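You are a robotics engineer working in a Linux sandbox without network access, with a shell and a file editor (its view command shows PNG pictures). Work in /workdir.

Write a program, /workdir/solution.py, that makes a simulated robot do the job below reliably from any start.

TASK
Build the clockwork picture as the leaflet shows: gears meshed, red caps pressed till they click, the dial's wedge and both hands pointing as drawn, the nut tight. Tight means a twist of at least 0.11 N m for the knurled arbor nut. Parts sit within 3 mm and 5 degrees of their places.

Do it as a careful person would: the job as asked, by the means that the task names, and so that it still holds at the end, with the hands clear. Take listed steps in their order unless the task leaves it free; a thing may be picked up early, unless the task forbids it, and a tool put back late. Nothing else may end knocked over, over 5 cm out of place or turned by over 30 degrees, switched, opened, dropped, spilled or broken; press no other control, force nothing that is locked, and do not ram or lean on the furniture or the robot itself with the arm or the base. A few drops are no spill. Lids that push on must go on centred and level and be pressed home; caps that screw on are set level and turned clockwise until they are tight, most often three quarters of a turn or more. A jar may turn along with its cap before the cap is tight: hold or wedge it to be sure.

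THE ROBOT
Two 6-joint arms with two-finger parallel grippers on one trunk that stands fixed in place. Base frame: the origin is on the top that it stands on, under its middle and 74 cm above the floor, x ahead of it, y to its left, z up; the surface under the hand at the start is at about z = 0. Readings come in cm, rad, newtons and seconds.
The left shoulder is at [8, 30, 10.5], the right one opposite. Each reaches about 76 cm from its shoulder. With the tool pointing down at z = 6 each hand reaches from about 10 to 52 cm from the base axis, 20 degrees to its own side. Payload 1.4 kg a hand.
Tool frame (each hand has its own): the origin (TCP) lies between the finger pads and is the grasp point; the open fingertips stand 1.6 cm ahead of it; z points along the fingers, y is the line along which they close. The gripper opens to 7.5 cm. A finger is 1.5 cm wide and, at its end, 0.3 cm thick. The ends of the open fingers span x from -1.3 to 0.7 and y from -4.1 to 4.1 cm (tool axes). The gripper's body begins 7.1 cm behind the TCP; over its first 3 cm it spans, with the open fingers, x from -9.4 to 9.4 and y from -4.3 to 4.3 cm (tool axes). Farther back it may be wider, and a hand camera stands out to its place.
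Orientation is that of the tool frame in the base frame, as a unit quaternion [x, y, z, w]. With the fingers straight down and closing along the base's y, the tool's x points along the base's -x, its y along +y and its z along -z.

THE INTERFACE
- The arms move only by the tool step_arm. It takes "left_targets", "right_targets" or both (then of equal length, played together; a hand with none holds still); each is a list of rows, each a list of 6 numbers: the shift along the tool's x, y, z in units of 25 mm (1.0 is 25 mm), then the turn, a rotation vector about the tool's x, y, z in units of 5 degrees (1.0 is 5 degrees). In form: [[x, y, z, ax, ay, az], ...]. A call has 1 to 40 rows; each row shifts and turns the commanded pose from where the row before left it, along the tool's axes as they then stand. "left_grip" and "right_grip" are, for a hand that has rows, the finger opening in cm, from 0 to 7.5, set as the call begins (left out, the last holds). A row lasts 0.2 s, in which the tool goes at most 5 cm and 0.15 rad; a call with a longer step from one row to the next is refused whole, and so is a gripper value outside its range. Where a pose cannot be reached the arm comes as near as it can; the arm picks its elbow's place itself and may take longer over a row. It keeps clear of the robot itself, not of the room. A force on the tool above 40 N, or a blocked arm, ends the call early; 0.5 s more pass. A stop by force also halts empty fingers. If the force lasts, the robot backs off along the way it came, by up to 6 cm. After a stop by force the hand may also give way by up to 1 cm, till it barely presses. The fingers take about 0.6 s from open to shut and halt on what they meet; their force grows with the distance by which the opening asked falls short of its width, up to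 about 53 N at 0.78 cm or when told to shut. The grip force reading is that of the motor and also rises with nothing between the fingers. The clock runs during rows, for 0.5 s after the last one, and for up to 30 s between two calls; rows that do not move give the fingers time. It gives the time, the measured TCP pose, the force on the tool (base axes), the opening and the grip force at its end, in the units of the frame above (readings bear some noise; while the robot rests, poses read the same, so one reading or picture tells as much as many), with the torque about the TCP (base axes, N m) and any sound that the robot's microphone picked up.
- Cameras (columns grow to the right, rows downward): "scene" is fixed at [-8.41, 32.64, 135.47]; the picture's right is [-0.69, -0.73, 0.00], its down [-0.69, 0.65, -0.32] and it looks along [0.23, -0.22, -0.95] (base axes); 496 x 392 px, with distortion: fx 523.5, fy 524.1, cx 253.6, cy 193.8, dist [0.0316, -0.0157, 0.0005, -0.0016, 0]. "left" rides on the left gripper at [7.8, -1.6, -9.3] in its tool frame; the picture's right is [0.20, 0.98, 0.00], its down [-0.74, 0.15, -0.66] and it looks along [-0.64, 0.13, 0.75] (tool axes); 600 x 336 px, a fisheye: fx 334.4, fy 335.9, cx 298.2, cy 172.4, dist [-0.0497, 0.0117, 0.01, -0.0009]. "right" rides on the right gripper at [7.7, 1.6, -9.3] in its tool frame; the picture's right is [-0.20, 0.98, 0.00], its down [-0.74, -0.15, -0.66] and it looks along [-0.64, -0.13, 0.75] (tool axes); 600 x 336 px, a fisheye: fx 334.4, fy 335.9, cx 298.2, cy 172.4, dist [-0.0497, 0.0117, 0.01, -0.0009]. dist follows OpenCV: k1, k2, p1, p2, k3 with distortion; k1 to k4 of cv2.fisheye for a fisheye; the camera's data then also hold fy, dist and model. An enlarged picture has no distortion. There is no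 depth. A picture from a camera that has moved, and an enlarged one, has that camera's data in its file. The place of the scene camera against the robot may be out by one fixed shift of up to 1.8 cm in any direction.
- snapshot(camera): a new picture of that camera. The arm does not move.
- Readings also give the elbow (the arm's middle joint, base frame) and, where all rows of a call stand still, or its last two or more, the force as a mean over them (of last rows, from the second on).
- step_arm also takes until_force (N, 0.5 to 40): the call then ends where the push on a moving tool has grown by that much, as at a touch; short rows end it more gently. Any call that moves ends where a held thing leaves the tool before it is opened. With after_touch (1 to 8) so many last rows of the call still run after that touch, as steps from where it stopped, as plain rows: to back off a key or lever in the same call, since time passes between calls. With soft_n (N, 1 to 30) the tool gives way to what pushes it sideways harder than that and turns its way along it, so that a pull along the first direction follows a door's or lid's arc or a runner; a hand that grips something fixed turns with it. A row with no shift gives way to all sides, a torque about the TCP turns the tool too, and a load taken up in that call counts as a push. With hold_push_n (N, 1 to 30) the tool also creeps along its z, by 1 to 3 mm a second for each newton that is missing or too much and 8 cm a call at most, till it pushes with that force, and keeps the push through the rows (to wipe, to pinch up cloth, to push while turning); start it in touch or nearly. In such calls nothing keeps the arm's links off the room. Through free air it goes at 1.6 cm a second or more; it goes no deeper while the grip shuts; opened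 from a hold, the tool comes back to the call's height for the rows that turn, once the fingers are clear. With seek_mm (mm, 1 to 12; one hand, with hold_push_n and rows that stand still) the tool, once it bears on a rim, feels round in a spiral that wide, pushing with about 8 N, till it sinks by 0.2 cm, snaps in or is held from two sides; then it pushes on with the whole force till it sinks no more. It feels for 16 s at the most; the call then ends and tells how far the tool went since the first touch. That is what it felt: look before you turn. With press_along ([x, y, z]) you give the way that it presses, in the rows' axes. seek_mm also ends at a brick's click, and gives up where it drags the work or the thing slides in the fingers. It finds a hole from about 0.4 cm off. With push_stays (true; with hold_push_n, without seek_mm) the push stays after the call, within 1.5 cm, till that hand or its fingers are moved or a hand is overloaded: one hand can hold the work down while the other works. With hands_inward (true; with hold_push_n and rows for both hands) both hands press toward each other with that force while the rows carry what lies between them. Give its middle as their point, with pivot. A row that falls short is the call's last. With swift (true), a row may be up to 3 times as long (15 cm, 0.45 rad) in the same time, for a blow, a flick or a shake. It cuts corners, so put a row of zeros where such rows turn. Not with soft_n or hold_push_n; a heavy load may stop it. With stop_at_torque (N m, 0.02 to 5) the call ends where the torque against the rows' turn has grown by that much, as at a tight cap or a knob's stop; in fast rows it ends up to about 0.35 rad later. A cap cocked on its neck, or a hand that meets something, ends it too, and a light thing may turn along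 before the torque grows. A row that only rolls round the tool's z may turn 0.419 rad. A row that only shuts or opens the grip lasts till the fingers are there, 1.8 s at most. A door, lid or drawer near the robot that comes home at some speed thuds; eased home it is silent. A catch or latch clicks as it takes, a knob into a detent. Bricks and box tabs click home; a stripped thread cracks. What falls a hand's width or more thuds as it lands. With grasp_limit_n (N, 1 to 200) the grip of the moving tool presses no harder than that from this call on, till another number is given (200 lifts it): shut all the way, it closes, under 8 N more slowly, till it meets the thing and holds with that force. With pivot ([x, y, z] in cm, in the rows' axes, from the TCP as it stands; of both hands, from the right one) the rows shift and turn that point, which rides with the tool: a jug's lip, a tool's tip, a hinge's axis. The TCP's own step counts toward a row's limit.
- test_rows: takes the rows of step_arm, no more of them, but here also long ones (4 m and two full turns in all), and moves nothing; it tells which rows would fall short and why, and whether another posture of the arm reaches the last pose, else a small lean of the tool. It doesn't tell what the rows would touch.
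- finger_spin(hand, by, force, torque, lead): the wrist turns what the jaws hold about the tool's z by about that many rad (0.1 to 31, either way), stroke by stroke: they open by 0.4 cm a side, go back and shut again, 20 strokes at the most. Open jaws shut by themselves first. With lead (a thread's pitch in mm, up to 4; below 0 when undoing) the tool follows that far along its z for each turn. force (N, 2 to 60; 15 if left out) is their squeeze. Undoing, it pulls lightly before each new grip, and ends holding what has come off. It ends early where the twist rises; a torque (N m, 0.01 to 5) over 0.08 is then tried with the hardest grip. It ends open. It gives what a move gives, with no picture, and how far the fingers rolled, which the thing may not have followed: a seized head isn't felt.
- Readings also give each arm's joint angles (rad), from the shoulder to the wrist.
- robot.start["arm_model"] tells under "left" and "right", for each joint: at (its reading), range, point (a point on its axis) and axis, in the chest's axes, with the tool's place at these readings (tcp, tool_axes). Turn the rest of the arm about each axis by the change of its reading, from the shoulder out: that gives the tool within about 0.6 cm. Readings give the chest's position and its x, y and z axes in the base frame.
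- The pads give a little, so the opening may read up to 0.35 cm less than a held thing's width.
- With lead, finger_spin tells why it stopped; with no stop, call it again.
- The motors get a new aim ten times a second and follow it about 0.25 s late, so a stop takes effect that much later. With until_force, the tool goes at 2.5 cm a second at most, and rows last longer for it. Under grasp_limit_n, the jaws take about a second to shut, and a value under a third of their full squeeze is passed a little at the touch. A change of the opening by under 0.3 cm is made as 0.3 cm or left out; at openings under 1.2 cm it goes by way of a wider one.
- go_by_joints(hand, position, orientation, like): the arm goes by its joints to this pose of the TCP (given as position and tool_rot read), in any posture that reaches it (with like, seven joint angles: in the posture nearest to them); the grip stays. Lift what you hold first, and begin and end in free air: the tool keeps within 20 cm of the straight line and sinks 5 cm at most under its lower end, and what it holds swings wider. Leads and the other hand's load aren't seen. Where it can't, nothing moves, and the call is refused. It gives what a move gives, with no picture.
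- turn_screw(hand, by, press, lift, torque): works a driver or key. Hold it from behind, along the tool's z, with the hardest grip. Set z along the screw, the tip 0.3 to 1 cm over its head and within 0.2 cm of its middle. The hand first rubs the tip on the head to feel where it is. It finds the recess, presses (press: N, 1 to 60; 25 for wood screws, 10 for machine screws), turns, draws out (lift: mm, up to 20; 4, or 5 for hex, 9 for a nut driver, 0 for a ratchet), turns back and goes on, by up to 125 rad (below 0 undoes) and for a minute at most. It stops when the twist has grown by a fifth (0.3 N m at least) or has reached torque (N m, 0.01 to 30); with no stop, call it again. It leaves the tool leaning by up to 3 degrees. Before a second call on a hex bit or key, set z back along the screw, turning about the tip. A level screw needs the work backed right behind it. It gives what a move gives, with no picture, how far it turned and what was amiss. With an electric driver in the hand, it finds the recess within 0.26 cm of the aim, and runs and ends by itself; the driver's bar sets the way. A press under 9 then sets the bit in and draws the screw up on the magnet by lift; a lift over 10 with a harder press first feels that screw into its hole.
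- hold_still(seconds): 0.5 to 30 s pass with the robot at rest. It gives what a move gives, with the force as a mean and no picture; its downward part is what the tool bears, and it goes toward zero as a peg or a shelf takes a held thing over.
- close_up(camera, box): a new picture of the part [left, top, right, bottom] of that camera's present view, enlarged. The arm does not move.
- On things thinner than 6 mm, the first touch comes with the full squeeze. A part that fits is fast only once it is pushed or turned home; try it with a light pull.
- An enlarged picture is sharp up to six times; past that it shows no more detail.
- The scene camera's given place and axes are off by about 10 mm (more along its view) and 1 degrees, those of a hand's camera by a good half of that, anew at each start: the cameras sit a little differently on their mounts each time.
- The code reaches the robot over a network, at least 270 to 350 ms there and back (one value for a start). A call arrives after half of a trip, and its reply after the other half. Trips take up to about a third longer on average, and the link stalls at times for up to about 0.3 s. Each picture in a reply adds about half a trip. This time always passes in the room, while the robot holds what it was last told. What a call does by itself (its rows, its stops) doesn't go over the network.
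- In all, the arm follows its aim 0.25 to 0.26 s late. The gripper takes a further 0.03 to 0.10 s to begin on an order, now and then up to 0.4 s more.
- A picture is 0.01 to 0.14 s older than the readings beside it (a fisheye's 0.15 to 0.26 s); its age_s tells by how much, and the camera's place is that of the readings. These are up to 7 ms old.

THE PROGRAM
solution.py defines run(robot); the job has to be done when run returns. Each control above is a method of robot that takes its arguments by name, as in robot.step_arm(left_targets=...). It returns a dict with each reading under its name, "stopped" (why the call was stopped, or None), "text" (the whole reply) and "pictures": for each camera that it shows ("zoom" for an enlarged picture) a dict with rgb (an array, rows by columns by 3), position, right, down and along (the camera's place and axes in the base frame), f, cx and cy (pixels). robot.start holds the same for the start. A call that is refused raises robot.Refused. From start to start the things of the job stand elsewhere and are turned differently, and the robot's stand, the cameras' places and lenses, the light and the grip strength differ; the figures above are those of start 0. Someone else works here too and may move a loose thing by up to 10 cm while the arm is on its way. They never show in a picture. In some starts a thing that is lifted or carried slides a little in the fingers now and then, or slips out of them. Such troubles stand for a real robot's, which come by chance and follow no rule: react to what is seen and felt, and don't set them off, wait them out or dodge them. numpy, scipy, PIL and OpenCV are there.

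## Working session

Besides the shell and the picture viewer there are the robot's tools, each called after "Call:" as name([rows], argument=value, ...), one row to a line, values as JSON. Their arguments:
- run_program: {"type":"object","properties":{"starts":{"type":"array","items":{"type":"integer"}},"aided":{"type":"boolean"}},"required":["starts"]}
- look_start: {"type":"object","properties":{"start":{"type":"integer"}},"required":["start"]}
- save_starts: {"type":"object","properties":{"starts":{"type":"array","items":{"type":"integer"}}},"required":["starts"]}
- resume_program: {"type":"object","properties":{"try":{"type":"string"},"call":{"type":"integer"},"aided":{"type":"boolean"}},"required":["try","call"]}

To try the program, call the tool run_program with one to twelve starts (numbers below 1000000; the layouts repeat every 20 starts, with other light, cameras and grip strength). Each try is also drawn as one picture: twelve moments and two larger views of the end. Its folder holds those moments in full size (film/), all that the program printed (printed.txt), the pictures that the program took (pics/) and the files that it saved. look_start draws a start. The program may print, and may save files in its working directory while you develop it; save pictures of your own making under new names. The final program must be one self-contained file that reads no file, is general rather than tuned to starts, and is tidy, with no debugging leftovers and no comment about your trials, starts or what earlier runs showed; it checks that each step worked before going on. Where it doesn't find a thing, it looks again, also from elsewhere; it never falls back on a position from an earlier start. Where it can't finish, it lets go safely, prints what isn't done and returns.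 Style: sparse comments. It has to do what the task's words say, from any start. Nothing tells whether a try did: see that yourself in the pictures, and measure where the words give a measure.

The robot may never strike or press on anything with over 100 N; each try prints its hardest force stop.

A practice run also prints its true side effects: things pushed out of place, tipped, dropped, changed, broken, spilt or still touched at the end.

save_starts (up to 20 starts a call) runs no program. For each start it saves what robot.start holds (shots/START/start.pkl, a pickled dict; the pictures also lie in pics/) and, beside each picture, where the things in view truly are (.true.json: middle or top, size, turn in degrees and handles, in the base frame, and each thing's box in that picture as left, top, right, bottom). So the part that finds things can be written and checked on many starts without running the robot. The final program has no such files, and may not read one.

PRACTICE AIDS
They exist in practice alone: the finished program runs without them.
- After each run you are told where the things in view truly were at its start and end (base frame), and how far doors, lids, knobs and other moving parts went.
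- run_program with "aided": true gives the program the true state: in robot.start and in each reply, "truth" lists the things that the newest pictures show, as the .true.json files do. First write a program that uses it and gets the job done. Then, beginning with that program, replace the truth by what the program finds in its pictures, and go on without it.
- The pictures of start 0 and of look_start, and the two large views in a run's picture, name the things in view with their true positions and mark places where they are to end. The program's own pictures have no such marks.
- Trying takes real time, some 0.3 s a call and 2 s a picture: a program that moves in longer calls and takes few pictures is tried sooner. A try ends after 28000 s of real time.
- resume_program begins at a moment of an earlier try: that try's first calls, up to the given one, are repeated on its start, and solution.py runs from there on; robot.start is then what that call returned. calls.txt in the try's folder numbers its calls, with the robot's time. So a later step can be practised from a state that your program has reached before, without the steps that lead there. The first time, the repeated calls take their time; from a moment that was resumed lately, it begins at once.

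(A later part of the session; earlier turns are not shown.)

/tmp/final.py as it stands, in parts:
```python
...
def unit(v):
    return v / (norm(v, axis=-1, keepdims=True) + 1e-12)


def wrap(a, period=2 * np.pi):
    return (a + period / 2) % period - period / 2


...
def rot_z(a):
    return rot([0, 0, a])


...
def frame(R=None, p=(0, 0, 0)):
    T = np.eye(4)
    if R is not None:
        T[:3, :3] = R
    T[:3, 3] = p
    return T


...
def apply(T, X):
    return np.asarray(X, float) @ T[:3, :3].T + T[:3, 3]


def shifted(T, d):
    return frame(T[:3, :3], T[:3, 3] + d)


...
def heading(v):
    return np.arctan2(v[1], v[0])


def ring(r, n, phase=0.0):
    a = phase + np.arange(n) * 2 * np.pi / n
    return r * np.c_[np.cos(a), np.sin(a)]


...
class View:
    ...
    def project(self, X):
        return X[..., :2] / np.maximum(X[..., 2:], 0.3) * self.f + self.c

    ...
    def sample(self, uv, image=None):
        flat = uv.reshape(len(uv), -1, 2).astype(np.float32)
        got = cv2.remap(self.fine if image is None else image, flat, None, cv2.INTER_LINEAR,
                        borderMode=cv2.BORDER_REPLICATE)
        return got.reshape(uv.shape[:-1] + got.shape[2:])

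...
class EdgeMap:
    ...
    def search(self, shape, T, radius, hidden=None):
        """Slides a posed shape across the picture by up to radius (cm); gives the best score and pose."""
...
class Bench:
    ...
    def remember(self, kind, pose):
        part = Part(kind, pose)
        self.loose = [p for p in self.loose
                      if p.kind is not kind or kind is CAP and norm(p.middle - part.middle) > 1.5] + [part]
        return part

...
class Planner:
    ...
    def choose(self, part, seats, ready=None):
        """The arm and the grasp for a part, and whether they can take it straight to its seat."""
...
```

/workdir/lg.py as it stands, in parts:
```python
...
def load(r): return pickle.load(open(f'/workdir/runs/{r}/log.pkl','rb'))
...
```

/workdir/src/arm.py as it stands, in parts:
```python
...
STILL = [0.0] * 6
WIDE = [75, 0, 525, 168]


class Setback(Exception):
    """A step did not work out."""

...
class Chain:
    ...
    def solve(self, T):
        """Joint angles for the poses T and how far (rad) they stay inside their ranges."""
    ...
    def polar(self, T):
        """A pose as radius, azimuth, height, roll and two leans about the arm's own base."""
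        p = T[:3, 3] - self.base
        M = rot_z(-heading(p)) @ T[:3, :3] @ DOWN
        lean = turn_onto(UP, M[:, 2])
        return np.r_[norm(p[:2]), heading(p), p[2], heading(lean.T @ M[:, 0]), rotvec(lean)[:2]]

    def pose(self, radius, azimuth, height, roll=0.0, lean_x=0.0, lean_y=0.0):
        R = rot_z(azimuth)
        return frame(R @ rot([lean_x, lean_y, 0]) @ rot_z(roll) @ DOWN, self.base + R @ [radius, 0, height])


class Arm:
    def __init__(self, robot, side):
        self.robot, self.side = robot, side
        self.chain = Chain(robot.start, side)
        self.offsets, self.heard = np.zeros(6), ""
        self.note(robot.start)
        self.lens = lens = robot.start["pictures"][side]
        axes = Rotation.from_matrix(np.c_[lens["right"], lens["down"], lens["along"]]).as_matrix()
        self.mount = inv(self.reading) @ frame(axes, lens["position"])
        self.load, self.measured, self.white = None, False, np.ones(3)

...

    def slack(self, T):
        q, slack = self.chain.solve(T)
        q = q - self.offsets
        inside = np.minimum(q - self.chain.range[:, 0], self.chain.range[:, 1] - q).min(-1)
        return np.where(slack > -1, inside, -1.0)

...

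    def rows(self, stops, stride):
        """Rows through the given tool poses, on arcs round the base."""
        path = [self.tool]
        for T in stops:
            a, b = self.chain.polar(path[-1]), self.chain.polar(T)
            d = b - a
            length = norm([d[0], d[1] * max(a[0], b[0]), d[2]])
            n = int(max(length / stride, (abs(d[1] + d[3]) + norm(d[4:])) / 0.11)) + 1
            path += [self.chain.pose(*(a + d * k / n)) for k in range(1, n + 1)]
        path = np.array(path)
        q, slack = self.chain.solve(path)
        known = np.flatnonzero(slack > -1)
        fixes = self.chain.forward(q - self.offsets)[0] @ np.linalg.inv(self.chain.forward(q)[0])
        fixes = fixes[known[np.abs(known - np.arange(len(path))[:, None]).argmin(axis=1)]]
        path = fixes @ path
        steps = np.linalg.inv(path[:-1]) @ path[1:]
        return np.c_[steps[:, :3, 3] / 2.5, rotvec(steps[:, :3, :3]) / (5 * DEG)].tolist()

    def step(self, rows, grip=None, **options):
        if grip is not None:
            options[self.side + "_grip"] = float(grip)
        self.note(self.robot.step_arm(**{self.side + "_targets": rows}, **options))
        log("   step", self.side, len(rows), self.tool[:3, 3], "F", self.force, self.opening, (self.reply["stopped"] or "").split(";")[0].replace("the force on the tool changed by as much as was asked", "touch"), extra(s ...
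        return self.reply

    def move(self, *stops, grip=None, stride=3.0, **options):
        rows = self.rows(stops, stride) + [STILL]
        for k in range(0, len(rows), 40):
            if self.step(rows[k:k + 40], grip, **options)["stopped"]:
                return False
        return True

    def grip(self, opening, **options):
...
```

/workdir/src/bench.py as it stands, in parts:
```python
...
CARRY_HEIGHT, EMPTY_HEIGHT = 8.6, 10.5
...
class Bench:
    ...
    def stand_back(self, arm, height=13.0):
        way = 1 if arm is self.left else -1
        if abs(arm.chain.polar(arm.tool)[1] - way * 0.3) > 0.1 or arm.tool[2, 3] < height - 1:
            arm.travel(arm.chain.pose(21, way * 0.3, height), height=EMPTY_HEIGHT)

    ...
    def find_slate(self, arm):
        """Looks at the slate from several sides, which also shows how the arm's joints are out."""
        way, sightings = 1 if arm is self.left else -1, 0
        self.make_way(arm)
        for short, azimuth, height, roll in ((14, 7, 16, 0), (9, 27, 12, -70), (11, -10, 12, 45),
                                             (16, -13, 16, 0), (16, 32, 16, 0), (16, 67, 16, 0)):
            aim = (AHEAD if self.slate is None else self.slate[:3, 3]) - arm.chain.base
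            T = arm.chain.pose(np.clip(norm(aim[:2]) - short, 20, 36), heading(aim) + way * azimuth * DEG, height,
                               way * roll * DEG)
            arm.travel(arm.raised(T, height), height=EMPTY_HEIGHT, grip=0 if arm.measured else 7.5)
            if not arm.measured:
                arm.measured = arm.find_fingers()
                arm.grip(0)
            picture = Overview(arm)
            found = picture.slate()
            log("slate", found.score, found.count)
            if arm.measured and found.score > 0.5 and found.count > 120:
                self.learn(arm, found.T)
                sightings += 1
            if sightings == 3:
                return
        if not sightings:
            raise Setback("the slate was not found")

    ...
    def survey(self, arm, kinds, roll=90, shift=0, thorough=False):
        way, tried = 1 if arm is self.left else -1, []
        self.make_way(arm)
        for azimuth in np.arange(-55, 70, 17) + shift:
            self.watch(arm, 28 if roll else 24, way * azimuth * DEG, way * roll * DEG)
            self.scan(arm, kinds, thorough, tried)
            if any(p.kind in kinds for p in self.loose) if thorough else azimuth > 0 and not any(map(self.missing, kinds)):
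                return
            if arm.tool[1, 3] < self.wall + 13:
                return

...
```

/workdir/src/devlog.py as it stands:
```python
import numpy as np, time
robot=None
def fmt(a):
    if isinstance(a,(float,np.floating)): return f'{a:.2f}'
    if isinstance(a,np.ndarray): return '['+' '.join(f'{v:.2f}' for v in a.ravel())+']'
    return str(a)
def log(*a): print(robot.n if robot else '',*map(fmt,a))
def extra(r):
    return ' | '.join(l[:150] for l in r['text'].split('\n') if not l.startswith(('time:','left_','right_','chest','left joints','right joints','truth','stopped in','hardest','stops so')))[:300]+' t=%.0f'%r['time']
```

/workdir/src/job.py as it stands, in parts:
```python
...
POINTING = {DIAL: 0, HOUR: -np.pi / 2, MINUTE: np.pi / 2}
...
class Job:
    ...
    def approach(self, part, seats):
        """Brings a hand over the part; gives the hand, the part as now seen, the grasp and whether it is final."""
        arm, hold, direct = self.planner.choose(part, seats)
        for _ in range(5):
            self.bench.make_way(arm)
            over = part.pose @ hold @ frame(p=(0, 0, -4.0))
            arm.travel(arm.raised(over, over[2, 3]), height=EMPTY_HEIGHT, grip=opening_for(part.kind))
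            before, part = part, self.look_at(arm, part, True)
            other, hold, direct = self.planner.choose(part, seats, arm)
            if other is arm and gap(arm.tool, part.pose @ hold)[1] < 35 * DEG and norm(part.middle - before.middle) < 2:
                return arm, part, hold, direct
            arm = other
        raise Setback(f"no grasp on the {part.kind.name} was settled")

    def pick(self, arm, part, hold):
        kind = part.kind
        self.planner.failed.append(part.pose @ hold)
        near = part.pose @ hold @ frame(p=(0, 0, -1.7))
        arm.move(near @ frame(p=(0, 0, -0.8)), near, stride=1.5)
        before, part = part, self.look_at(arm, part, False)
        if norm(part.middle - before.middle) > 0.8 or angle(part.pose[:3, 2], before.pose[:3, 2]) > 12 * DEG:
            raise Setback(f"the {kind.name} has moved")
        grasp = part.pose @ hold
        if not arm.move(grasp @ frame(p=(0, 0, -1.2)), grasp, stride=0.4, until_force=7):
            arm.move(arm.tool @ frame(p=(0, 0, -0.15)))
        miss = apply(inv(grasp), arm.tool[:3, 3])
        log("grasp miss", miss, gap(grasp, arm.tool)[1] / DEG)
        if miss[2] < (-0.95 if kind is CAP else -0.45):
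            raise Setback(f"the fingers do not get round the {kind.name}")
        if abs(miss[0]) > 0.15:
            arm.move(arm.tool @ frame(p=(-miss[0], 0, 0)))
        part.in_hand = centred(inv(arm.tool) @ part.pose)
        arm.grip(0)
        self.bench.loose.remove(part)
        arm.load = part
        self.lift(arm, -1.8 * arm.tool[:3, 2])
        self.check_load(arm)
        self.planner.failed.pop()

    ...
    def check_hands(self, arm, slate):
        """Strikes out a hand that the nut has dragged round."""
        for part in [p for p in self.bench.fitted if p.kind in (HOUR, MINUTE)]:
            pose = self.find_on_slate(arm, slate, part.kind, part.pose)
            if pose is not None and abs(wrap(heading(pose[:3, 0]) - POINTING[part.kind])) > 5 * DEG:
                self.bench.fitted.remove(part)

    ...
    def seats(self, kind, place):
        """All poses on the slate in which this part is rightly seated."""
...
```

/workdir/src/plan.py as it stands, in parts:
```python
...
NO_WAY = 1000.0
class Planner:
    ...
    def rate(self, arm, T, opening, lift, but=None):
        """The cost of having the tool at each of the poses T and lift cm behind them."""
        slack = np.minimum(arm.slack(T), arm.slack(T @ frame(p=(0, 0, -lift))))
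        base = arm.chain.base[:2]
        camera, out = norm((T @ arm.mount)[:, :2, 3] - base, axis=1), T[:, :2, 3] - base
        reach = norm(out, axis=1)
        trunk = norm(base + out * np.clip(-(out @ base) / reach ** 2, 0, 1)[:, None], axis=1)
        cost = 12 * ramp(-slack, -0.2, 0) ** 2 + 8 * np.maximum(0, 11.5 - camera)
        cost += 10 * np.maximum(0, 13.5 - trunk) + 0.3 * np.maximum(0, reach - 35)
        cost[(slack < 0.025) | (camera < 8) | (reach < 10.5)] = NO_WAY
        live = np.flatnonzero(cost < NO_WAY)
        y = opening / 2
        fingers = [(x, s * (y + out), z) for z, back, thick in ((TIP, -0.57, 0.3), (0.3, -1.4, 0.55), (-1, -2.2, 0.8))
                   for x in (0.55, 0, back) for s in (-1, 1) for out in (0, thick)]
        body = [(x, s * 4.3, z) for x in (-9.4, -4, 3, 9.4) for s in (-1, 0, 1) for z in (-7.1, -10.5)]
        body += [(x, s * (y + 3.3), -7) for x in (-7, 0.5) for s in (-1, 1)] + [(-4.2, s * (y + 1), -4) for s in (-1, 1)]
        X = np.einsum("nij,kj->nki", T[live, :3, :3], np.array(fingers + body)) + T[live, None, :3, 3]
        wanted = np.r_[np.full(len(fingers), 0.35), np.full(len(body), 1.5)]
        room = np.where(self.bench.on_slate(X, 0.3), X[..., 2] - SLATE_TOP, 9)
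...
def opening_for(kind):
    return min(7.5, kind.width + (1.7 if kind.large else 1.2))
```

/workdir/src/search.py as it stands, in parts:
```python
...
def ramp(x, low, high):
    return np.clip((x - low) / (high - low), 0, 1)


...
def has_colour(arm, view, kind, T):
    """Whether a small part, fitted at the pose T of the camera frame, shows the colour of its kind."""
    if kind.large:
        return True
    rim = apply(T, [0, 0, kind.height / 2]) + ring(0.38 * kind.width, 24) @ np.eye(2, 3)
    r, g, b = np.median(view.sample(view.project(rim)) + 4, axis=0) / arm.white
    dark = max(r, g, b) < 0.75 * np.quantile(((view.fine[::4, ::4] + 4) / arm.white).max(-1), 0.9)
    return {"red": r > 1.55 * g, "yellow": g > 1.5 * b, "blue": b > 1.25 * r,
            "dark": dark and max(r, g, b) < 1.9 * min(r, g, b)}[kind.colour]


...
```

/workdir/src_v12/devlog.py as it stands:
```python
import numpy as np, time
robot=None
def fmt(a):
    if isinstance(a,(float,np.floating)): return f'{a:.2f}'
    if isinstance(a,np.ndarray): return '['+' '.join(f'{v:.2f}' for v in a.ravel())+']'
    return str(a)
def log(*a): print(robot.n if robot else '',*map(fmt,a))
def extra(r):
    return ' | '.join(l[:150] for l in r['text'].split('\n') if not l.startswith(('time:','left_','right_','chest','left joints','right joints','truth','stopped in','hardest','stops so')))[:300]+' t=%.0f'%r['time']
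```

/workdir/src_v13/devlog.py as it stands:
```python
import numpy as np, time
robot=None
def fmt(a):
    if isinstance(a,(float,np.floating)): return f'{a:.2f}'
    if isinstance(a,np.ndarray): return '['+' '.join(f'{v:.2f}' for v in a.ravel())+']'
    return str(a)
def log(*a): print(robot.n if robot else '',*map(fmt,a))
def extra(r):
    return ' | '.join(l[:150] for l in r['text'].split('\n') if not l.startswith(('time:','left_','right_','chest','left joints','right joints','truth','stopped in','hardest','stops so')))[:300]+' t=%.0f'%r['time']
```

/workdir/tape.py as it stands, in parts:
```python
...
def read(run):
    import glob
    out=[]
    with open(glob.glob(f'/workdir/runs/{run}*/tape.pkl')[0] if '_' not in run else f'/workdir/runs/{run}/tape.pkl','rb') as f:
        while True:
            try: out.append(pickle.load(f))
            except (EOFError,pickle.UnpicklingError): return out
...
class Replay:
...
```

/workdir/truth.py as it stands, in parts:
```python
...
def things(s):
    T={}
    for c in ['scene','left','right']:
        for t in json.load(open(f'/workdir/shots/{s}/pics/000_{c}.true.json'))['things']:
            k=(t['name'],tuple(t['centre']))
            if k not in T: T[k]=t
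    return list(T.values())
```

```bash
cd /workdir && grep -n -B3 -A8 "robot's body" runs/016_start5019/log.txt | cut -c1-260 | head -80
```

```text
536-346 ===== hour hand
537-346 choose hour hand [(162, 'r', False), (133, 'r', True)]
538-347    step left 16 [26.27 35.85 13.17] F [0.81 0.51 0.78] 6.82   t=583
539:348    step right 16 [16.98 -27.43 9.92] F [0.80 -1.00 0.80] 3.04  right hand out of reach, approached as far as the arm can: row 14 (row 14: the arm would meet the robot's body; short by 1.6 cm and 0.0 rad) t=586
540-349 look hour hand 0.74 151.76 [19.37 -28.91 0.53] [0.16 -0.29 -0.47] 22.62
541-349 choose hour hand [(160, 'r', False), (127, 'r', True)]
542:350    step right 6 [16.96 -27.47 9.81] F [-0.20 0.30 0.50] 3.04  right hand out of reach, approached as far as the arm can: row 1 (row 1: the arm would meet the robot's body; short by 1.4 cm and 0.035 rad) t=588
543-351 look hour hand 0.73 149.85 [19.38 -28.93 0.53] [0.02 -0.02 -0.00] 22.75
544:352    step right 23 [16.96 -27.47 9.81] F [0.50 0.30 0.40] 3.04  right hand out of reach, approached as far as the arm can: row 1 (row 1: the arm would meet the robot's body; short by 0.3 cm and 0.0 rad) t=590
545-352 grasp miss [-2.05 0.99 -7.74] 7.53
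546-352 SETBACK the fingers do not get round the hour hand 
547-hour hand: the fingers do not get round the hour hand
548-352 choose hour hand [(148, 'r', False), (150, 'r', True)]
549:353    step right 34 [16.88 -27.68 10.39] F [-0.70 -1.10 -0.70] 3.04  right hand out of reach, approached as far as the arm can: row 15 (row 15: the arm would meet the robot's body; short by 0.1 cm and 0.07 rad) t=594
550-354 look hour hand 0.17 37.27 [20.15 -27.45 0.85] [0.77 1.48 0.32] 29.35
551-356 scan hour hand [20.05 -36.90 1.20] 0.43 49.91 [20.40 -37.59 0.64] 42.16
552-357 scan hour hand [31.55 -5.52 1.20] 0.51 68.57 [30.87 -6.89 1.78] 35.44
553-358 scan hour hand [35.80 -4.90 1.20] 0.51 69.40 [33.34 -6.90 1.84] 34.95
554-359 scan hour hand [36.55 -28.90 1.20] 0.79 132.20 [39.35 -28.42 -0.15] 1.77
555-359 SETBACK the hour hand is not where it was 
556-hour hand: the hour hand is not where it was
557-359 choose hour hand [(92, 'r', False), (46, 'r', True)]
558:360    step right 11 [17.01 -27.62 10.37] F [-0.30 -0.10 -0.70] 3.04  right hand out of reach, approached as far as the arm can: row 1 (row 1: the arm would meet the robot's body; short by 2.7 cm and 0.035 rad) t=602
559-361 look hour hand 0.78 130.30 [39.40 -28.48 0.35] [0.04 -0.07 0.05] 1.66
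560-361 choose hour hand [(91, 'r', False), (47, 'r', True)]
561:362    step right 18 [17.01 -27.62 10.38] F [0.10 -0.10 -0.40] 3.04  right hand out of reach, approached as far as the arm can: row 1 (row 1: the arm would meet the robot's body; short by 1.4 cm and 0.017 rad) t=603
562-363 look hour hand 0.79 132.07 [39.37 -28.48 0.37] [-0.03 -0.00 0.02] 1.71
563:364    step right 40 [17.01 -27.62 10.38] F [-0.20 -0.20 -0.50] 3.04  right hand out of reach, approached as far as the arm can: row 1 (row 1: the arm would meet the robot's body; short by 0.4 cm and 0.0 rad) t=605
564:365    step right 25 [17.01 -27.62 10.38] F [-0.80 0.20 0.40] 3.04  right hand out of reach, approached as far as the arm can: row 1 (row 1: the arm would meet the robot's body; short by 0.4 cm and 0.0 rad) t=606
565-365 grasp miss [19.58 7.06 -11.52] 19.63
566-365 SETBACK the fingers do not get round the hour hand 
567-hour hand: the fingers do not get round the hour hand
568-365 choose hour hand [(109, 'r', False), (72, 'r', True)]
569-366    step right 21 [39.61 -28.30 5.80] F [-0.80 1.40 1.00] 3.04   t=611
570-367 look hour hand 0.67 135.78 [39.05 -28.23 0.65] [-0.32 0.25 0.28] 1.22
571-369 scan hour hand [26.06 -39.46 1.20] 0.46 50.02 [26.39 -38.47 1.23] 35.82
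572-370 scan hour hand [24.31 -36.71 1.20] 0.48 52.27 [24.40 -36.57 1.06] 35.20
--
581-377    step right 8 [35.45 -20.09 13.95] F [1.02 0.30 -0.12] 0.00   t=625
582-379 scan hour hand [19.59 -28.53 1.20] 0.64 124.85 [19.36 -29.03 0.07] 22.73
583-379 choose hour hand [(153, 'r', False), (154, 'r', True)]
584:380    step right 35 [17.11 -27.61 9.98] F [-0.50 0.10 0.00] 3.00 stopped in row 34 (right hand): the arm was blocked (arm near the robot's body) right hand out of reach, approached as far as the arm can: row 34 (row 34: the arm would meet the robot's body
585-381 look hour hand 0.76 165.64 [19.54 -28.92 0.59] [0.34 0.03 0.11] 24.85
586-381 choose hour hand [(149, 'r', False), (163, 'r', True)]
587:382    step right 6 [17.25 -27.81 8.62] F [-0.40 0.60 0.70] 3.00  right hand out of reach, approached as far as the arm can: row 2 (row 2: the arm would meet the robot's body; short by 1.4 cm and 0.017 rad) t=636
588-383 look hour hand 0.71 154.29 [19.56 -28.88 0.61] [0.01 0.04 0.02] 24.94
589:384    step right 20 [17.25 -27.81 8.62] F [-1.00 0.20 0.70] 3.00  right hand out of reach, approached as far as the arm can: row 1 (row 1: the arm would meet the robot's body; short by 0.4 cm and 0.0 rad) t=638
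590-384 grasp miss [0.78 -0.73 -6.73] 2.32
591-384 SETBACK the fingers do not get round the hour hand 
592-hour hand: the fingers do not get round the hour hand
593-384 choose hour hand [(180, 'r', False), (149, 'r', True)]
594:385    step right 34 [17.13 -27.56 10.45] F [-0.20 1.10 -0.70] 3.00  right hand out of reach, approached as far as the arm can: row 9 (row 9: the arm would meet the robot's body; short by 0.0 cm and 0.087 rad) t=641
595-386 look hour hand 0.67 143.61 [19.63 -28.87 0.66] [0.07 0.01 0.06] 24.31
596-386 choose hour hand [(176, 'r', False), (154, 'r', True)]
597:387    step right 26 [17.14 -27.55 10.46] F [-0.40 0.60 -0.70] 3.00  right hand out of reach, approached as far as the arm can: row 1 (row 1: the arm would meet the robot's body; short by 0.1 cm and 0.105 rad) t=643
598-388 look hour hand 0.67 144.14 [19.61 -28.87 0.68] [-0.01 -0.00 0.02] 24.36
599-388 choose hour hand [(177, 'r', False), (154, 'r', True)]
600:389    step right 26 [17.15 -27.54 10.47] F [-0.80 -0.20 0.50] 3.00  right hand out of reach, approached as far as the arm can: row 1 (row 1: the arm would meet the robot's body; short by 0.1 cm and 0.105 rad) t=646
601-390 look hour hand 0.68 145.66 [19.62 -28.86 0.70] [0.01 0.01 0.02] 24.35
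602-390 choose hour hand [(177, 'r', False), (154, 'r', True)]
603:391    step right 26 [17.15 -27.54 10.47] F [-0.20 -0.30 -0.20] 3.00  right hand out of reach, approached as far as the arm can: row 1 (row 1: the arm would meet the robot's body; short by 0.1 cm and 0.105 rad) t=648
604-392 look hour hand 0.68 145.42 [19.63 -28.87 0.66] [0.01 -0.01 -0.03] 24.40
605-392 choose hour hand [(177, 'r', False), (154, 'r', True)]
606:393    step right 26 [17.16 -27.53 10.48] F [-0.20 -0.40 0.60] 3.00  right hand out of reach, approached as far as the arm can: row 1 (row 1: the arm would meet the robot's body; short by 0.1 cm and 0.105 rad) t=651
607-394 look hour hand 0.67 142.33 [19.64 -28.86 0.66] [0.01 0.01 -0.01] 24.35
608-394 choose hour hand [(176, 'r', False), (154, 'r', True)]
609-394 SETBACK no grasp on the hour hand was settled 
610-hour hand: no grasp on the hour hand was settled
611-394 choose hour hand [(173, 'r', False), (142, 'r', True)]
612:395    step right 26 [17.16 -27.51 10.47] F [0.60 0.30 0.50] 3.00  right hand out of reach, approached as far as the arm can: row 1 (row 1: the arm would meet the robot's body; short by 0.1 cm and 0.105 rad) t=654
613-396 look hour hand 0.67 143.22 [19.62 -28.84 0.68] [-0.02 0.02 0.02] 24.35
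614-396 choose hour hand [(177, 'r', False), (154, 'r', True)]
615:397    step right 26 [17.16 -27.51 10.47] F [-0.80 -0.20 0.50] 3.00  right hand out of reach, approached as far as the arm can: row 1 (row 1: the arm would meet the robot's body; short by 0.0 cm and 0.105 rad) t=656
616-398 look hour hand 0.67 142.80 [19.61 -28.84 0.68] [-0.01 0.00 0.00] 24.37
617-398 choose hour hand [(177, 'r', False), (154, 'r', True)]
618:399    step right 26 [17.16 -27.51 10.47] F [0.60 -0.20 0.70] 3.00  right hand out of reach, approached as far as the arm can: row 1 (row 1: the arm would meet the robot's body; short by 0.1 cm and 0.105 rad) t=659
619-400 look hour hand 0.68 145.27 [19.62 -28.84 0.67] [0.01 0.00 -0.01] 24.35
620-400 choose hour hand [(177, 'r', False), (154, 'r', True)]
621:401    step right 26 [17.16 -27.51 10.47] F [0.60 0.20 -0.20] 3.00  right hand out of reach, approached as far as the arm can: row 1 (row 1: the arm would meet the robot's body; short by 0.1 cm and 0.105 rad) t=661
622-402 look hour hand 0.67 143.06 [19.63 -28.84 0.66] [0.00 0.00 -0.01] 24.37
```

```bash
cd /workdir && cp -r src src_v14 && python - <<'EOF'
import re
p='src/arm.py'; s=open(p).read()
s=s.replace('''WIDE = [75, 0, 525, 168]
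''','''WIDE = [75, 0, 525, 168]
# Points on the left gripper, and how far the robot keeps each from the axis of that arm's base.
BULGES = np.array([[9.5, -2.2, -5.7], [9.6, -1.6, -10.7], [-1.7, 3.4, -4.2], [-2.1, -1.7, -4.2]])
KEEP_OFF = np.array([5.9, 7.3, 9.8, 11.4])
''')
s=s.replace('''        self.robot, self.side = robot, side
        self.chain''','''        self.robot, self.side, self.way = robot, side, 1 if side == "left" else -1
        self.chain''')
a=s.index('    def slack(self, T):'); b=s.index('    def rows(self')
s=s[:a]+'''    def clearance(self, T):
        """How far the gripper is from being halted at the column or the foot of its own arm."""
        x, y, z = np.moveaxis(T[..., :3, :3] @ (BULGES * [1, self.way, 1]).T
                              + (T[..., :3, 3] - self.chain.base)[..., None], -2, 0)
        column = norm([x, y, np.maximum(0, z - 9.05)], axis=0)
        foot = norm([x - 1.8, np.maximum(0, np.abs(y) - 8.9), np.maximum(0, z - 6.1)], axis=0) + 5.55
        return (np.minimum(column, foot) - KEEP_OFF).min(-1)

    def slack(self, T):
        """How far the poses T are inside what the arm can do, in rad of a joint; below 0 they are not."""
        q, slack = self.chain.solve(T)
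        q = q - self.offsets
        inside = np.minimum(q - self.chain.range[:, 0], self.chain.range[:, 1] - q).min(-1)
        return np.where(slack > -1, np.minimum(inside, 0.04 * (self.clearance(T) - 0.5)), -1.0)

    def raised(self, T, height, least_radius=0):
        """The pose T at another height, leaning or shifted outward as far as the arm needs."""
        radius, azimuth, _, roll, lean_x, lean_y = self.chain.polar(T)
        radius = max(radius, least_radius)
        changes = sorted(itertools.product(range(16), np.arange(0, max(0.1, 21 - radius), 1.0)), key=sum)
        poses = np.array([self.chain.pose(radius + out, azimuth, height, roll, lean_x * (1 - k / 16), lean_y - 3 * k * DEG)
                          for k, out in changes])
        return poses[np.minimum(self.slack(poses), 0.04).argmax()]

    def travel(self, *stops, height, **options):
        """Goes up to the height, across well clear of the base, and down through the stops."""
        up = self.raised(self.tool, height) if self.tool[2, 3] < height - 0.3 else self.tool
        over = self.raised(stops[0], max(height, stops[0][2, 3]))
        across = [self.raised(T, T[2, 3], 19) for T in (up, over) if self.chain.polar(T)[0] < 18]
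        return self.move(*[up] * (up is not self.tool), *across, over, *stops, **options)

'''+s[b:]
s=s.replace('''            if self.step(rows[k:k + 40], grip, **options)["stopped"]:
                return False
        return True
''','''            reply = self.step(rows[k:k + 40], grip, **options)
            if "robot's body" in reply["text"]:
                away = unit((self.tool[:3, 3] - self.chain.base) * [1, 1, 0]) + UP
                self.step(self.rows([shifted(self.tool, 4 * away)], 1.0))
                raise Setback("the hand is too near the robot's body")
            if reply["stopped"]:
                return False
        return True
''')
open(p,'w').write(s)

p='src/plan.py'; s=open(p).read()
s=s.replace('''        camera, out = norm((T @ arm.mount)[:, :2, 3] - base, axis=1), T[:, :2, 3] - base
''','''        out = T[:, :2, 3] - base
''')
s=s.replace('''        cost = 12 * ramp(-slack, -0.2, 0) ** 2 + 8 * np.maximum(0, 11.5 - camera)
        cost += 10 * np.maximum(0, 13.5 - trunk) + 0.3 * np.maximum(0, reach - 35)
        cost[(slack < 0.025) | (camera < 8) | (reach < 10.5)] = NO_WAY
''','''        cost = 12 * ramp(-slack, -0.2, 0) ** 2 + 10 * np.maximum(0, 13.5 - trunk) + 0.3 * np.maximum(0, reach - 35)
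        cost += 10 * ramp(-arm.clearance(T), -3, -1)
        cost[slack < 0.025] = NO_WAY
''')
open(p,'w').write(s)

p='src/bench.py'; s=open(p).read()
s=s.replace('''        way = 1 if arm is self.left else -1
        if abs(arm.chain.polar(arm.tool)[1] - way * 0.3) > 0.1 or arm.tool[2, 3] < height - 1:
            arm.travel(arm.chain.pose(21, way * 0.3, height), height=EMPTY_HEIGHT)''','''        if abs(arm.chain.polar(arm.tool)[1] - arm.way * 0.3) > 0.1 or arm.tool[2, 3] < height - 1:
            arm.travel(arm.chain.pose(21, arm.way * 0.3, height), height=EMPTY_HEIGHT)''')
s=s.replace("way, sightings = 1 if arm is self.left else -1, 0","way, sightings = arm.way, 0")
s=s.replace("way, tried = 1 if arm is self.left else -1, []","way, tried = arm.way, []")
open(p,'w').write(s)

p='src/job.py'; s=open(p).read()
s=s.replace('''            arm.travel(arm.raised(over, over[2, 3]), height=EMPTY_HEIGHT, grip=opening_for(part.kind))
            before, part''','''            self.planner.failed.append(part.pose @ hold)
            arm.travel(arm.raised(over, over[2, 3]), height=EMPTY_HEIGHT, grip=opening_for(part.kind))
            self.planner.failed.pop()
            before, part''')
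open(p,'w').write(s)
EOF
cat o_plan.py truth.py; grep -n "hour" runs/016_start5019/log.txt | sed -n 1,12p | cut -c1-200
```

```text
from o_cue import *
from job import *
import devlog
KN={v:[k for k in KINDS if k.name==n][0] for n,v in NAME.items()}
R=Replay('009_start105'); J=Job(R); B=J.bench; T=R.calls[-1][2]['truth']+R.start['truth']
B.slate=frame(rot_z(-173*DEG),[26.6,.8,1.6])
for a,n,_ in wides('009_start105'): B.floor.update(Overview(a).floor())
for t in T:
    if t['name'] in KN:
        k=KN[t['name']]; Rm=rot_z(t['yaw']*DEG)@rot([t['tilt']*DEG,0,0]); B.remember(k,frame(Rm,t['centre']-Rm[:,2]*k.height/2))
for p in list(B.loose):
    at=AXLES['brass'] if p.kind is CAP else AXLES[p.kind.name.split()[0]] if 'gear' in p.kind.name else ARBOR
    seats=J.seats(p.kind,at,1); t=time.time(); arm,hold,d=J.planner.choose(p,seats); print('   ',round(time.time()-t,2),round(p.tilt/DEG),arm.chain.polar(p.pose@hold).round(2),round(angle(hold[:3,2],-UP)/DEG))
    if not d:
        p.in_hand=inv(hold); t=time.time(); J.planner.halfway(arm,p,seats); print('   ',round(time.time()-t,2))
import json,pickle
def things(s):
    T={}
    for c in ['scene','left','right']:
        for t in json.load(open(f'/workdir/shots/{s}/pics/000_{c}.true.json'))['things']:
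            k=(t['name'],tuple(t['centre']))
            if k not in T: T[k]=t
    return list(T.values())
62:38 scan hour hand [19.20 -28.22 1.20] 0.67 131.10 [19.37 -28.63 0.58] 20.62
536:346 ===== hour hand
537:346 choose hour hand [(162, 'r', False), (133, 'r', True)]
540:349 look hour hand 0.74 151.76 [19.37 -28.91 0.53] [0.16 -0.29 -0.47] 22.62
541:349 choose hour hand [(160, 'r', False), (127, 'r', True)]
543:351 look hour hand 0.73 149.85 [19.38 -28.93 0.53] [0.02 -0.02 -0.00] 22.75
546:352 SETBACK the fingers do not get round the hour hand 
547:hour hand: the fingers do not get round the hour hand
548:352 choose hour hand [(148, 'r', False), (150, 'r', True)]
550:354 look hour hand 0.17 37.27 [20.15 -27.45 0.85] [0.77 1.48 0.32] 29.35
551:356 scan hour hand [20.05 -36.90 1.20] 0.43 49.91 [20.40 -37.59 0.64] 42.16
552:357 scan hour hand [31.55 -5.52 1.20] 0.51 68.57 [30.87 -6.89 1.78] 35.44
```

```bash
cd /workdir && cat > o_plan2.py <<'EOF'
import sys,pickle,time; sys.path[:0]=['/workdir','/workdir/src']
from job import *
from truth import things
import devlog, plan
plan.log=lambda *a:None
np.set_printoptions(linewidth=200,suppress=True,precision=1)
class R:
    class Refused(Exception): pass
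for s in range(20):
    R.start=pickle.load(open(f'shots/{s}/start.pkl','rb')); J=Job(R); B=J.bench; T=things(s)
    if s==0: print([(t['name']) for t in T], T[0])
    sl=[t for t in T if 'slate' in t['name']][0]
    B.slate=frame(rot_z(sl['yaw']*DEG),[*sl['centre'][:2],1.6])
    for t in T:
        k=[k for k in KINDS if all(w in t['name'] for w in k.name.split())]
        if k:
            k=k[0]; Rm=rot_z(t['yaw']*DEG)@rot([t['tilt']*DEG,0,0]); B.remember(k,frame(Rm,t['centre']-Rm[:,2]*k.height/2))
    out=[]
    for p in list(B.loose):
        r=min(norm((p.middle-a.chain.base)[:2]) for a in B.arms)
        if r>16: continue
        kind,place=[x for x in STEPS if x[0] is p.kind][0]
        try:
            arm,hold,d=J.planner.choose(p,J.seats(kind,place)); G=p.pose@hold; q=arm.chain.polar(G)
            out.append(f'{kind.name} r{r:.1f} tilt{p.tilt/DEG:.0f} {arm.side[0]} direct{d:d} roll{arm.way*q[3]/DEG:.0f} lean{q[4:]/DEG} clr{arm.clearance(G):.1f}')
        except Setback as e: out.append(f'{kind.name} r{r:.1f} {e}')
    print(s,len(B.loose),out)
EOF
python o_plan2.py
```

```text
['painted slate with axles', 'brass gear wheel', 'silver gear wheel', 'copper gear wheel', 'black gear wheel', 'blue gear wheel', 'clock dial', 'black hour hand', 'blue minute hand', 'red axle cap', 'red axle cap', 'red axle cap', 'red axle cap', 'knurled arbor nut', 'gear wheel board', 'clock parts board'] {'name': 'painted slate with axles', 'centre': [29.1, 0.2, 2.6], 'size': [27.0, 17.0, 5.2], 'yaw': -87.0, 'tilt': 0, 'foot_top_z': [0.0, 5.2], 'box': [175, 129, 289, 237]}
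0 13 ['silver gear r11.2 tilt0 l direct0 roll8 lean[-4.  29.7] clr2.1', 'cap r15.0 tilt0 r direct1 roll-64 lean[0. 0.] clr3.2']
1 14 ['cap r14.4 tilt0 r direct0 roll64 lean[0. 0.] clr2.7', 'cap r12.7 tilt0 r direct1 roll66 lean[9.1 4.1] clr1.5']
2 14 ['silver gear r13.6 tilt0 l direct1 roll64 lean[0. 0.] clr1.9']
3 14 []
4 14 ['cap r13.7 tilt180 r direct0 roll24 lean[12.1 27.4] clr5.5']
5 14 []
6 14 ['silver gear r15.6 tilt0 l direct1 roll58 lean[0. 0.] clr4.2', 'black gear r15.7 tilt18 l direct1 roll-65 lean[16.3  7.6] clr4.5', 'hour hand r13.5 tilt0 r direct1 roll-61 lean[ 8.8 -4.8] clr1.3', 'cap r12.0 tilt180 r direct0 roll5 lean[ 2.4 29.9] clr2.4', 'nut r12.1 tilt0 r direct0 roll-10 lean[-5.1 29.6] clr1.9']
7 14 []
8 14 []
9 14 ['blue gear r12.5 tilt0 l direct1 roll-60 lean[8.7 5. ] clr1.5']
10 14 ['blue gear r15.6 tilt0 l direct1 roll-60 lean[0. 0.] clr2.4']
11 14 ['blue gear r14.5 tilt0 l direct1 roll-68 lean[0. 0.] clr2.5']
12 14 ['blue gear r15.4 tilt0 l direct1 roll-69 lean[0. 0.] clr3.3']
13 14 []
14 14 ['silver gear r15.8 tilt0 l direct1 roll-60 lean[0. 0.] clr2.2']
15 14 []
16 14 ['silver gear r9.9 tilt0 l direct0 roll26 lean[-13.3  26.9] clr2.6']
17 14 ['black gear r14.9 tilt0 l direct1 roll64 lean[0. 0.] clr3.2', 'hour hand r15.3 tilt0 r direct1 roll-62 lean[0. 0.] clr3.7', 'cap r14.8 tilt0 r direct0 roll-62 lean[0. 0.] clr3.1']
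18 14 ['cap r14.9 tilt0 r direct0 roll-62 lean[0. 0.] clr3.2', 'cap r13.1 tilt0 r direct0 roll-71 lean[-9.5  3.2] clr1.4']
19 13 []
```

```bash
cd /workdir && cat o_tint.py; grep -n "on slate" runs/016_start5013/log.txt | tail -3; for d in runs/016*; do grep "on slate" $d/log.txt | tail -2 | cut -c1-130; done
```

```text
import sys,io; sys.path[:0]=['/workdir','/workdir/src_v13']
from tape import *
import devlog, search, bench, job, arm as A
from job import *
run=sys.argv[1]
robot=Replay(run); devlog.robot=robot
for m in (search,bench,job,A,sys.modules['plan']): m.log=lambda *a:None
white={}
oi=Overview.__init__
def init(self,arm,height=1.2):
    oi(self,arm,height)
    rgb=self.view.sample(self.view.project(apply(inv(self.eye),self.grid)))+4
    sample = rgb[self.seen][::11]
    warmth = np.log(sample[:, 0] / sample[:, 2])
    grey = (warmth > -0.1) & (sample[:, 1] > 0.6 * np.median(sample[:, 1]))
    grey &= warmth <= np.quantile(warmth[grey], 0.3)
    white.setdefault(arm.side,[]).append(np.median(sample[grey] / sample[grey][:, 1:2], axis=0)**0.8)
Overview.__init__=init
last={}
oz=Arm.zoom
def zoom(self,P,r):
    v=oz(self,P,r); last['v']=v; last['arm']=self; return v
Arm.zoom=zoom
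def report(tag,part):
    if part is None or part.kind.large: return
    arm,view,kind=last['arm'],last['v'],part.kind
    rim=apply(inv(arm.eye),part.middle)+ring(0.38*kind.width,24)@np.eye(2,3)
    rgb=view.sample(view.project(rim))+4
    r,g,b=np.median(rgb/np.median(white[arm.side],0),0)
    print(run[-4:],robot.n,tag,kind.name[:4],np.round(part.middle,1),'red %.2f yel %.2f blue %.2f %.2f lev %.2f'%((r-g)/(r+g),(g-b)/(g+b),(b-r)/(b+r),(b-g)/(b+g),np.median(rgb.max(-1))/np.median(view.fine.max(-1)+4)))
oid=Bench.identify
def identify(self,*a):
    p=oid(self,*a); report('scan',p); return p
Bench.identify=identify
ol=Job.look_at
def look(self,arm,part,afresh):
    n=robot.n; p=ol(self,arm,part,afresh)
    if robot.n==n+1: report('look',p)
    return p
Job.look_at=look
try: Job(robot).run()
except Done as e: print(e)
921:667 on slate nut 0.84 124.90 [9.18 4.33 2.70] [-0.03 -0.01 -0.01] [0.04 0.08 -1.70]
930:675 on slate hour hand 0.92 41.26 [9.13 4.48 1.37] [-0.19 -0.08 0.57] [5.28 -1.66 -73.03]
931:676 on slate minute hand 0.92 42.49 [9.14 4.47 1.33] [0.14 0.04 -0.43] [0.89 6.66 85.99]
474 on slate hour hand 0.71 21.24 [8.92 4.06 -0.07] [0.29 -0.29 -0.86] [-7.82 5.65 -146.74]
475 on slate minute hand 0.91 48.08 [9.20 4.30 1.67] [-0.04 0.02 -0.06] [-2.41 0.10 -0.34]
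675 on slate hour hand 0.92 41.26 [9.13 4.48 1.37] [-0.19 -0.08 0.57] [5.28 -1.66 -73.03]
676 on slate minute hand 0.92 42.49 [9.14 4.47 1.33] [0.14 0.04 -0.43] [0.89 6.66 85.99]
656 on slate hour hand 0.76 67.42 [9.07 4.34 0.60] [-0.01 -0.11 -0.21] [1.47 -1.10 -0.62]
657 on slate minute hand 0.87 6.11 [9.20 4.28 1.80] [0.00 -0.03 0.04] [-1.37 -0.21 0.10]
602 on slate hour hand 0.82 68.56 [9.19 4.35 0.75] [-0.04 -0.01 -0.04] [-4.23 -3.95 -0.51]
603 on slate minute hand 0.92 30.39 [9.42 3.70 2.79] [-0.63 -0.17 1.07] [-7.51 -19.12 -2.44]
78 on slate brass gear 0.84 369.12 [-9.04 -1.21 0.07] [-0.04 -0.03 -0.00] [-0.07 0.02 -0.20]
517 on slate hour hand 0.76 61.85 [9.10 4.22 0.66] [0.05 -0.07 -0.15] [-3.15 1.33 -1.38]
518 on slate minute hand 0.76 30.29 [9.17 4.31 1.70] [-0.01 -0.00 -0.03] [-2.58 1.38 0.06]
497 on slate hour hand 0.63 45.94 [9.24 4.26 1.26] [0.06 0.04 0.48] [-28.10 11.55 1.51]
498 on slate minute hand 0.93 18.63 [9.19 4.33 1.64] [0.02 0.06 -0.09] [0.76 0.15 0.20]
170 on slate blue gear 0.80 266.10 [5.45 -2.27 0.08] [-0.03 0.02 0.01] [-0.04 0.06 1.13]
346 on slate dial 0.77 248.47 [9.24 4.28 -0.07] [0.04 -0.02 -0.07] [0.10 0.27 0.18]
517 on slate hour hand 0.83 67.82 [9.18 4.28 0.70] [0.05 -0.05 -0.12] [-2.89 1.80 -0.89]
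518 on slate minute hand 0.90 41.62 [9.22 4.26 1.69] [-0.03 0.03 -0.04] [0.50 0.42 0.21]
512 on slate hour hand 0.70 22.54 [9.21 4.34 1.00] [-0.09 -0.03 0.19] [-7.75 -3.21 -142.56]
513 on slate minute hand 0.75 28.59 [9.05 4.10 1.34] [-0.20 0.13 -0.37] [11.56 19.84 -2.97]
505 on slate hour hand 0.88 21.20 [9.31 4.24 0.53] [0.06 0.07 -0.26] [-5.78 -0.67 -1.22]
506 on slate minute hand 0.90 74.17 [9.22 4.23 1.55] [-0.05 -0.04 -0.16] [1.19 0.41 -0.86]
562 on slate hour hand 0.57 46.53 [9.25 4.35 0.92] [-0.04 0.04 0.10] [-1.87 7.88 -0.02]
563 on slate minute hand 0.80 6.39 [9.25 4.33 1.77] [0.02 0.00 0.05] [-1.02 -1.67 -0.18]
```

```bash
cd /workdir && cat > o_tint2.py <<'EOF'
import sys,io; sys.path[:0]=['/workdir','/workdir/src_v14']
from tape import *
import devlog, search, bench, job, arm as A
from job import *
for m in (search,bench,job,A,sys.modules['plan']): m.log=lambda *a:None
def hc(arm,view,kind,T):
    ok=search.has_colour(arm,view,kind,T)
    if kind in (HOUR,MINUTE):
        rim = apply(T, [0, 0, kind.height / 2]) + ring(0.38 * kind.width, 24) @ np.eye(2, 3)
        r, g, b = np.median(view.sample(view.project(rim)) + 4, axis=0) / arm.white
        print(run[-4:],robot.n,kind.name[:4],np.round((arm.eye@T)[:2,3],0),'b/r %.2f b/g %.2f lev %.2f'%(b/r,b/g,max(r,g,b)/np.quantile(((view.fine[::4, ::4] + 4) / arm.white).max(-1), 0.9)),ok,flush=True)
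    return ok
bench.has_colour=job.has_colour=hc
for run in sys.argv[2:]:
    robot=Replay(run,int(sys.argv[1])); devlog.robot=robot
    try: job.run(robot)
    except Done as e: pass
EOF
ls -d runs/016* | xargs -n1 basename > /tmp/l; (OMP_NUM_THREADS=1 python o_tint2.py 55 $(head -6 /tmp/l) > /tmp/a 2>&1 & OMP_NUM_THREADS=1 python o_tint2.py 55 $(tail -6 /tmp/l) > /tmp/b 2>&1; wait); cat /tmp/a /tmp/b | sort -k3,3 -s
```

```text
5012 41 hour [ 37. -13.] b/r 0.74 b/g 0.86 lev 0.28 True
5013 50 hour [ 33. -35.] b/r 0.93 b/g 0.98 lev 0.26 True
5014 45 hour [ 33. -15.] b/r 0.95 b/g 1.00 lev 0.28 True
5015 38 hour [ 24. -30.] b/r 0.91 b/g 0.98 lev 0.23 True
5016 51 hour [ 28. -40.] b/r 0.68 b/g 0.81 lev 0.24 True
5017 40 hour [ 20. -23.] b/r 0.77 b/g 0.91 lev 0.24 True
5018 44 hour [26. -7.] b/r 0.93 b/g 0.99 lev 0.36 True
5019 38 hour [ 19. -29.] b/r 0.81 b/g 0.90 lev 0.23 True
5020 45 hour [ 27. -42.] b/r 0.71 b/g 0.83 lev 0.24 True
5021 49 hour [ 34. -25.] b/r 0.88 b/g 0.96 lev 0.26 True
5025 40 hour [ 28. -28.] b/r 0.73 b/g 0.84 lev 0.21 True
5027 46 hour [ 24. -10.] b/r 0.96 b/g 0.99 lev 0.26 True
5012 48 minu [ 45. -37.] b/r 2.32 b/g 1.73 lev 0.56 True
5013 42 minu [ 37. -16.] b/r 2.40 b/g 1.76 lev 0.67 True
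5014 46 minu [ 39. -20.] b/r 2.11 b/g 1.72 lev 0.62 True
5015 39 minu [ 28. -23.] b/r 1.99 b/g 1.71 lev 0.41 True
5016 46 minu [ 20. -40.] b/r 2.28 b/g 1.80 lev 0.58 True
5017 41 minu [ 20. -10.] b/r 2.55 b/g 1.78 lev 0.83 True
5018 45 minu [ 29. -11.] b/r 2.53 b/g 1.78 lev 0.75 True
5019 46 minu [ 39. -28.] b/r 2.26 b/g 1.74 lev 0.69 True
5020 50 minu [ 38. -39.] b/r 2.29 b/g 1.75 lev 0.60 True
5021 43 minu [ 30. -19.] b/r 2.47 b/g 1.77 lev 0.71 True
5025 46 minu [ 39. -26.] b/r 2.49 b/g 1.79 lev 0.74 True
5027 47 minu [ 45. -14.] b/r 2.06 b/g 1.66 lev 0.56 True
```

```bash
cd /workdir && python - <<'EOF'
p='src/search.py'; s=open(p).read()
s=s.replace('''"blue": b > 1.25 * r,
            "dark": dark and max(r, g, b) < 1.9 * min(r, g, b)}''','''"blue": b > 1.4 * r,
            "dark": dark and 0.5 * r < b < 1.35 * r}''')
open(p,'w').write(s)
p='src/job.py'; s=open(p).read()
s=s.replace('''        """Strikes out a hand that the nut has dragged round."""''','''        """Strikes out a hand that the nut has dragged round within the play of its square hole."""''')
s=s.replace('''            if pose is not None and abs(wrap(heading(pose[:3, 0]) - POINTING[part.kind])) > 5 * DEG:
                self.bench.fitted.remove(part)''','''            if pose is not None and gap(pose, part.pose)[0] < 0.3:
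                if 5 * DEG < abs(wrap(heading(pose[:3, 0]) - POINTING[part.kind])) < 12 * DEG:
                    self.bench.fitted.remove(part)''')
open(p,'w').write(s)
EOF
```

```text
(no output)
```

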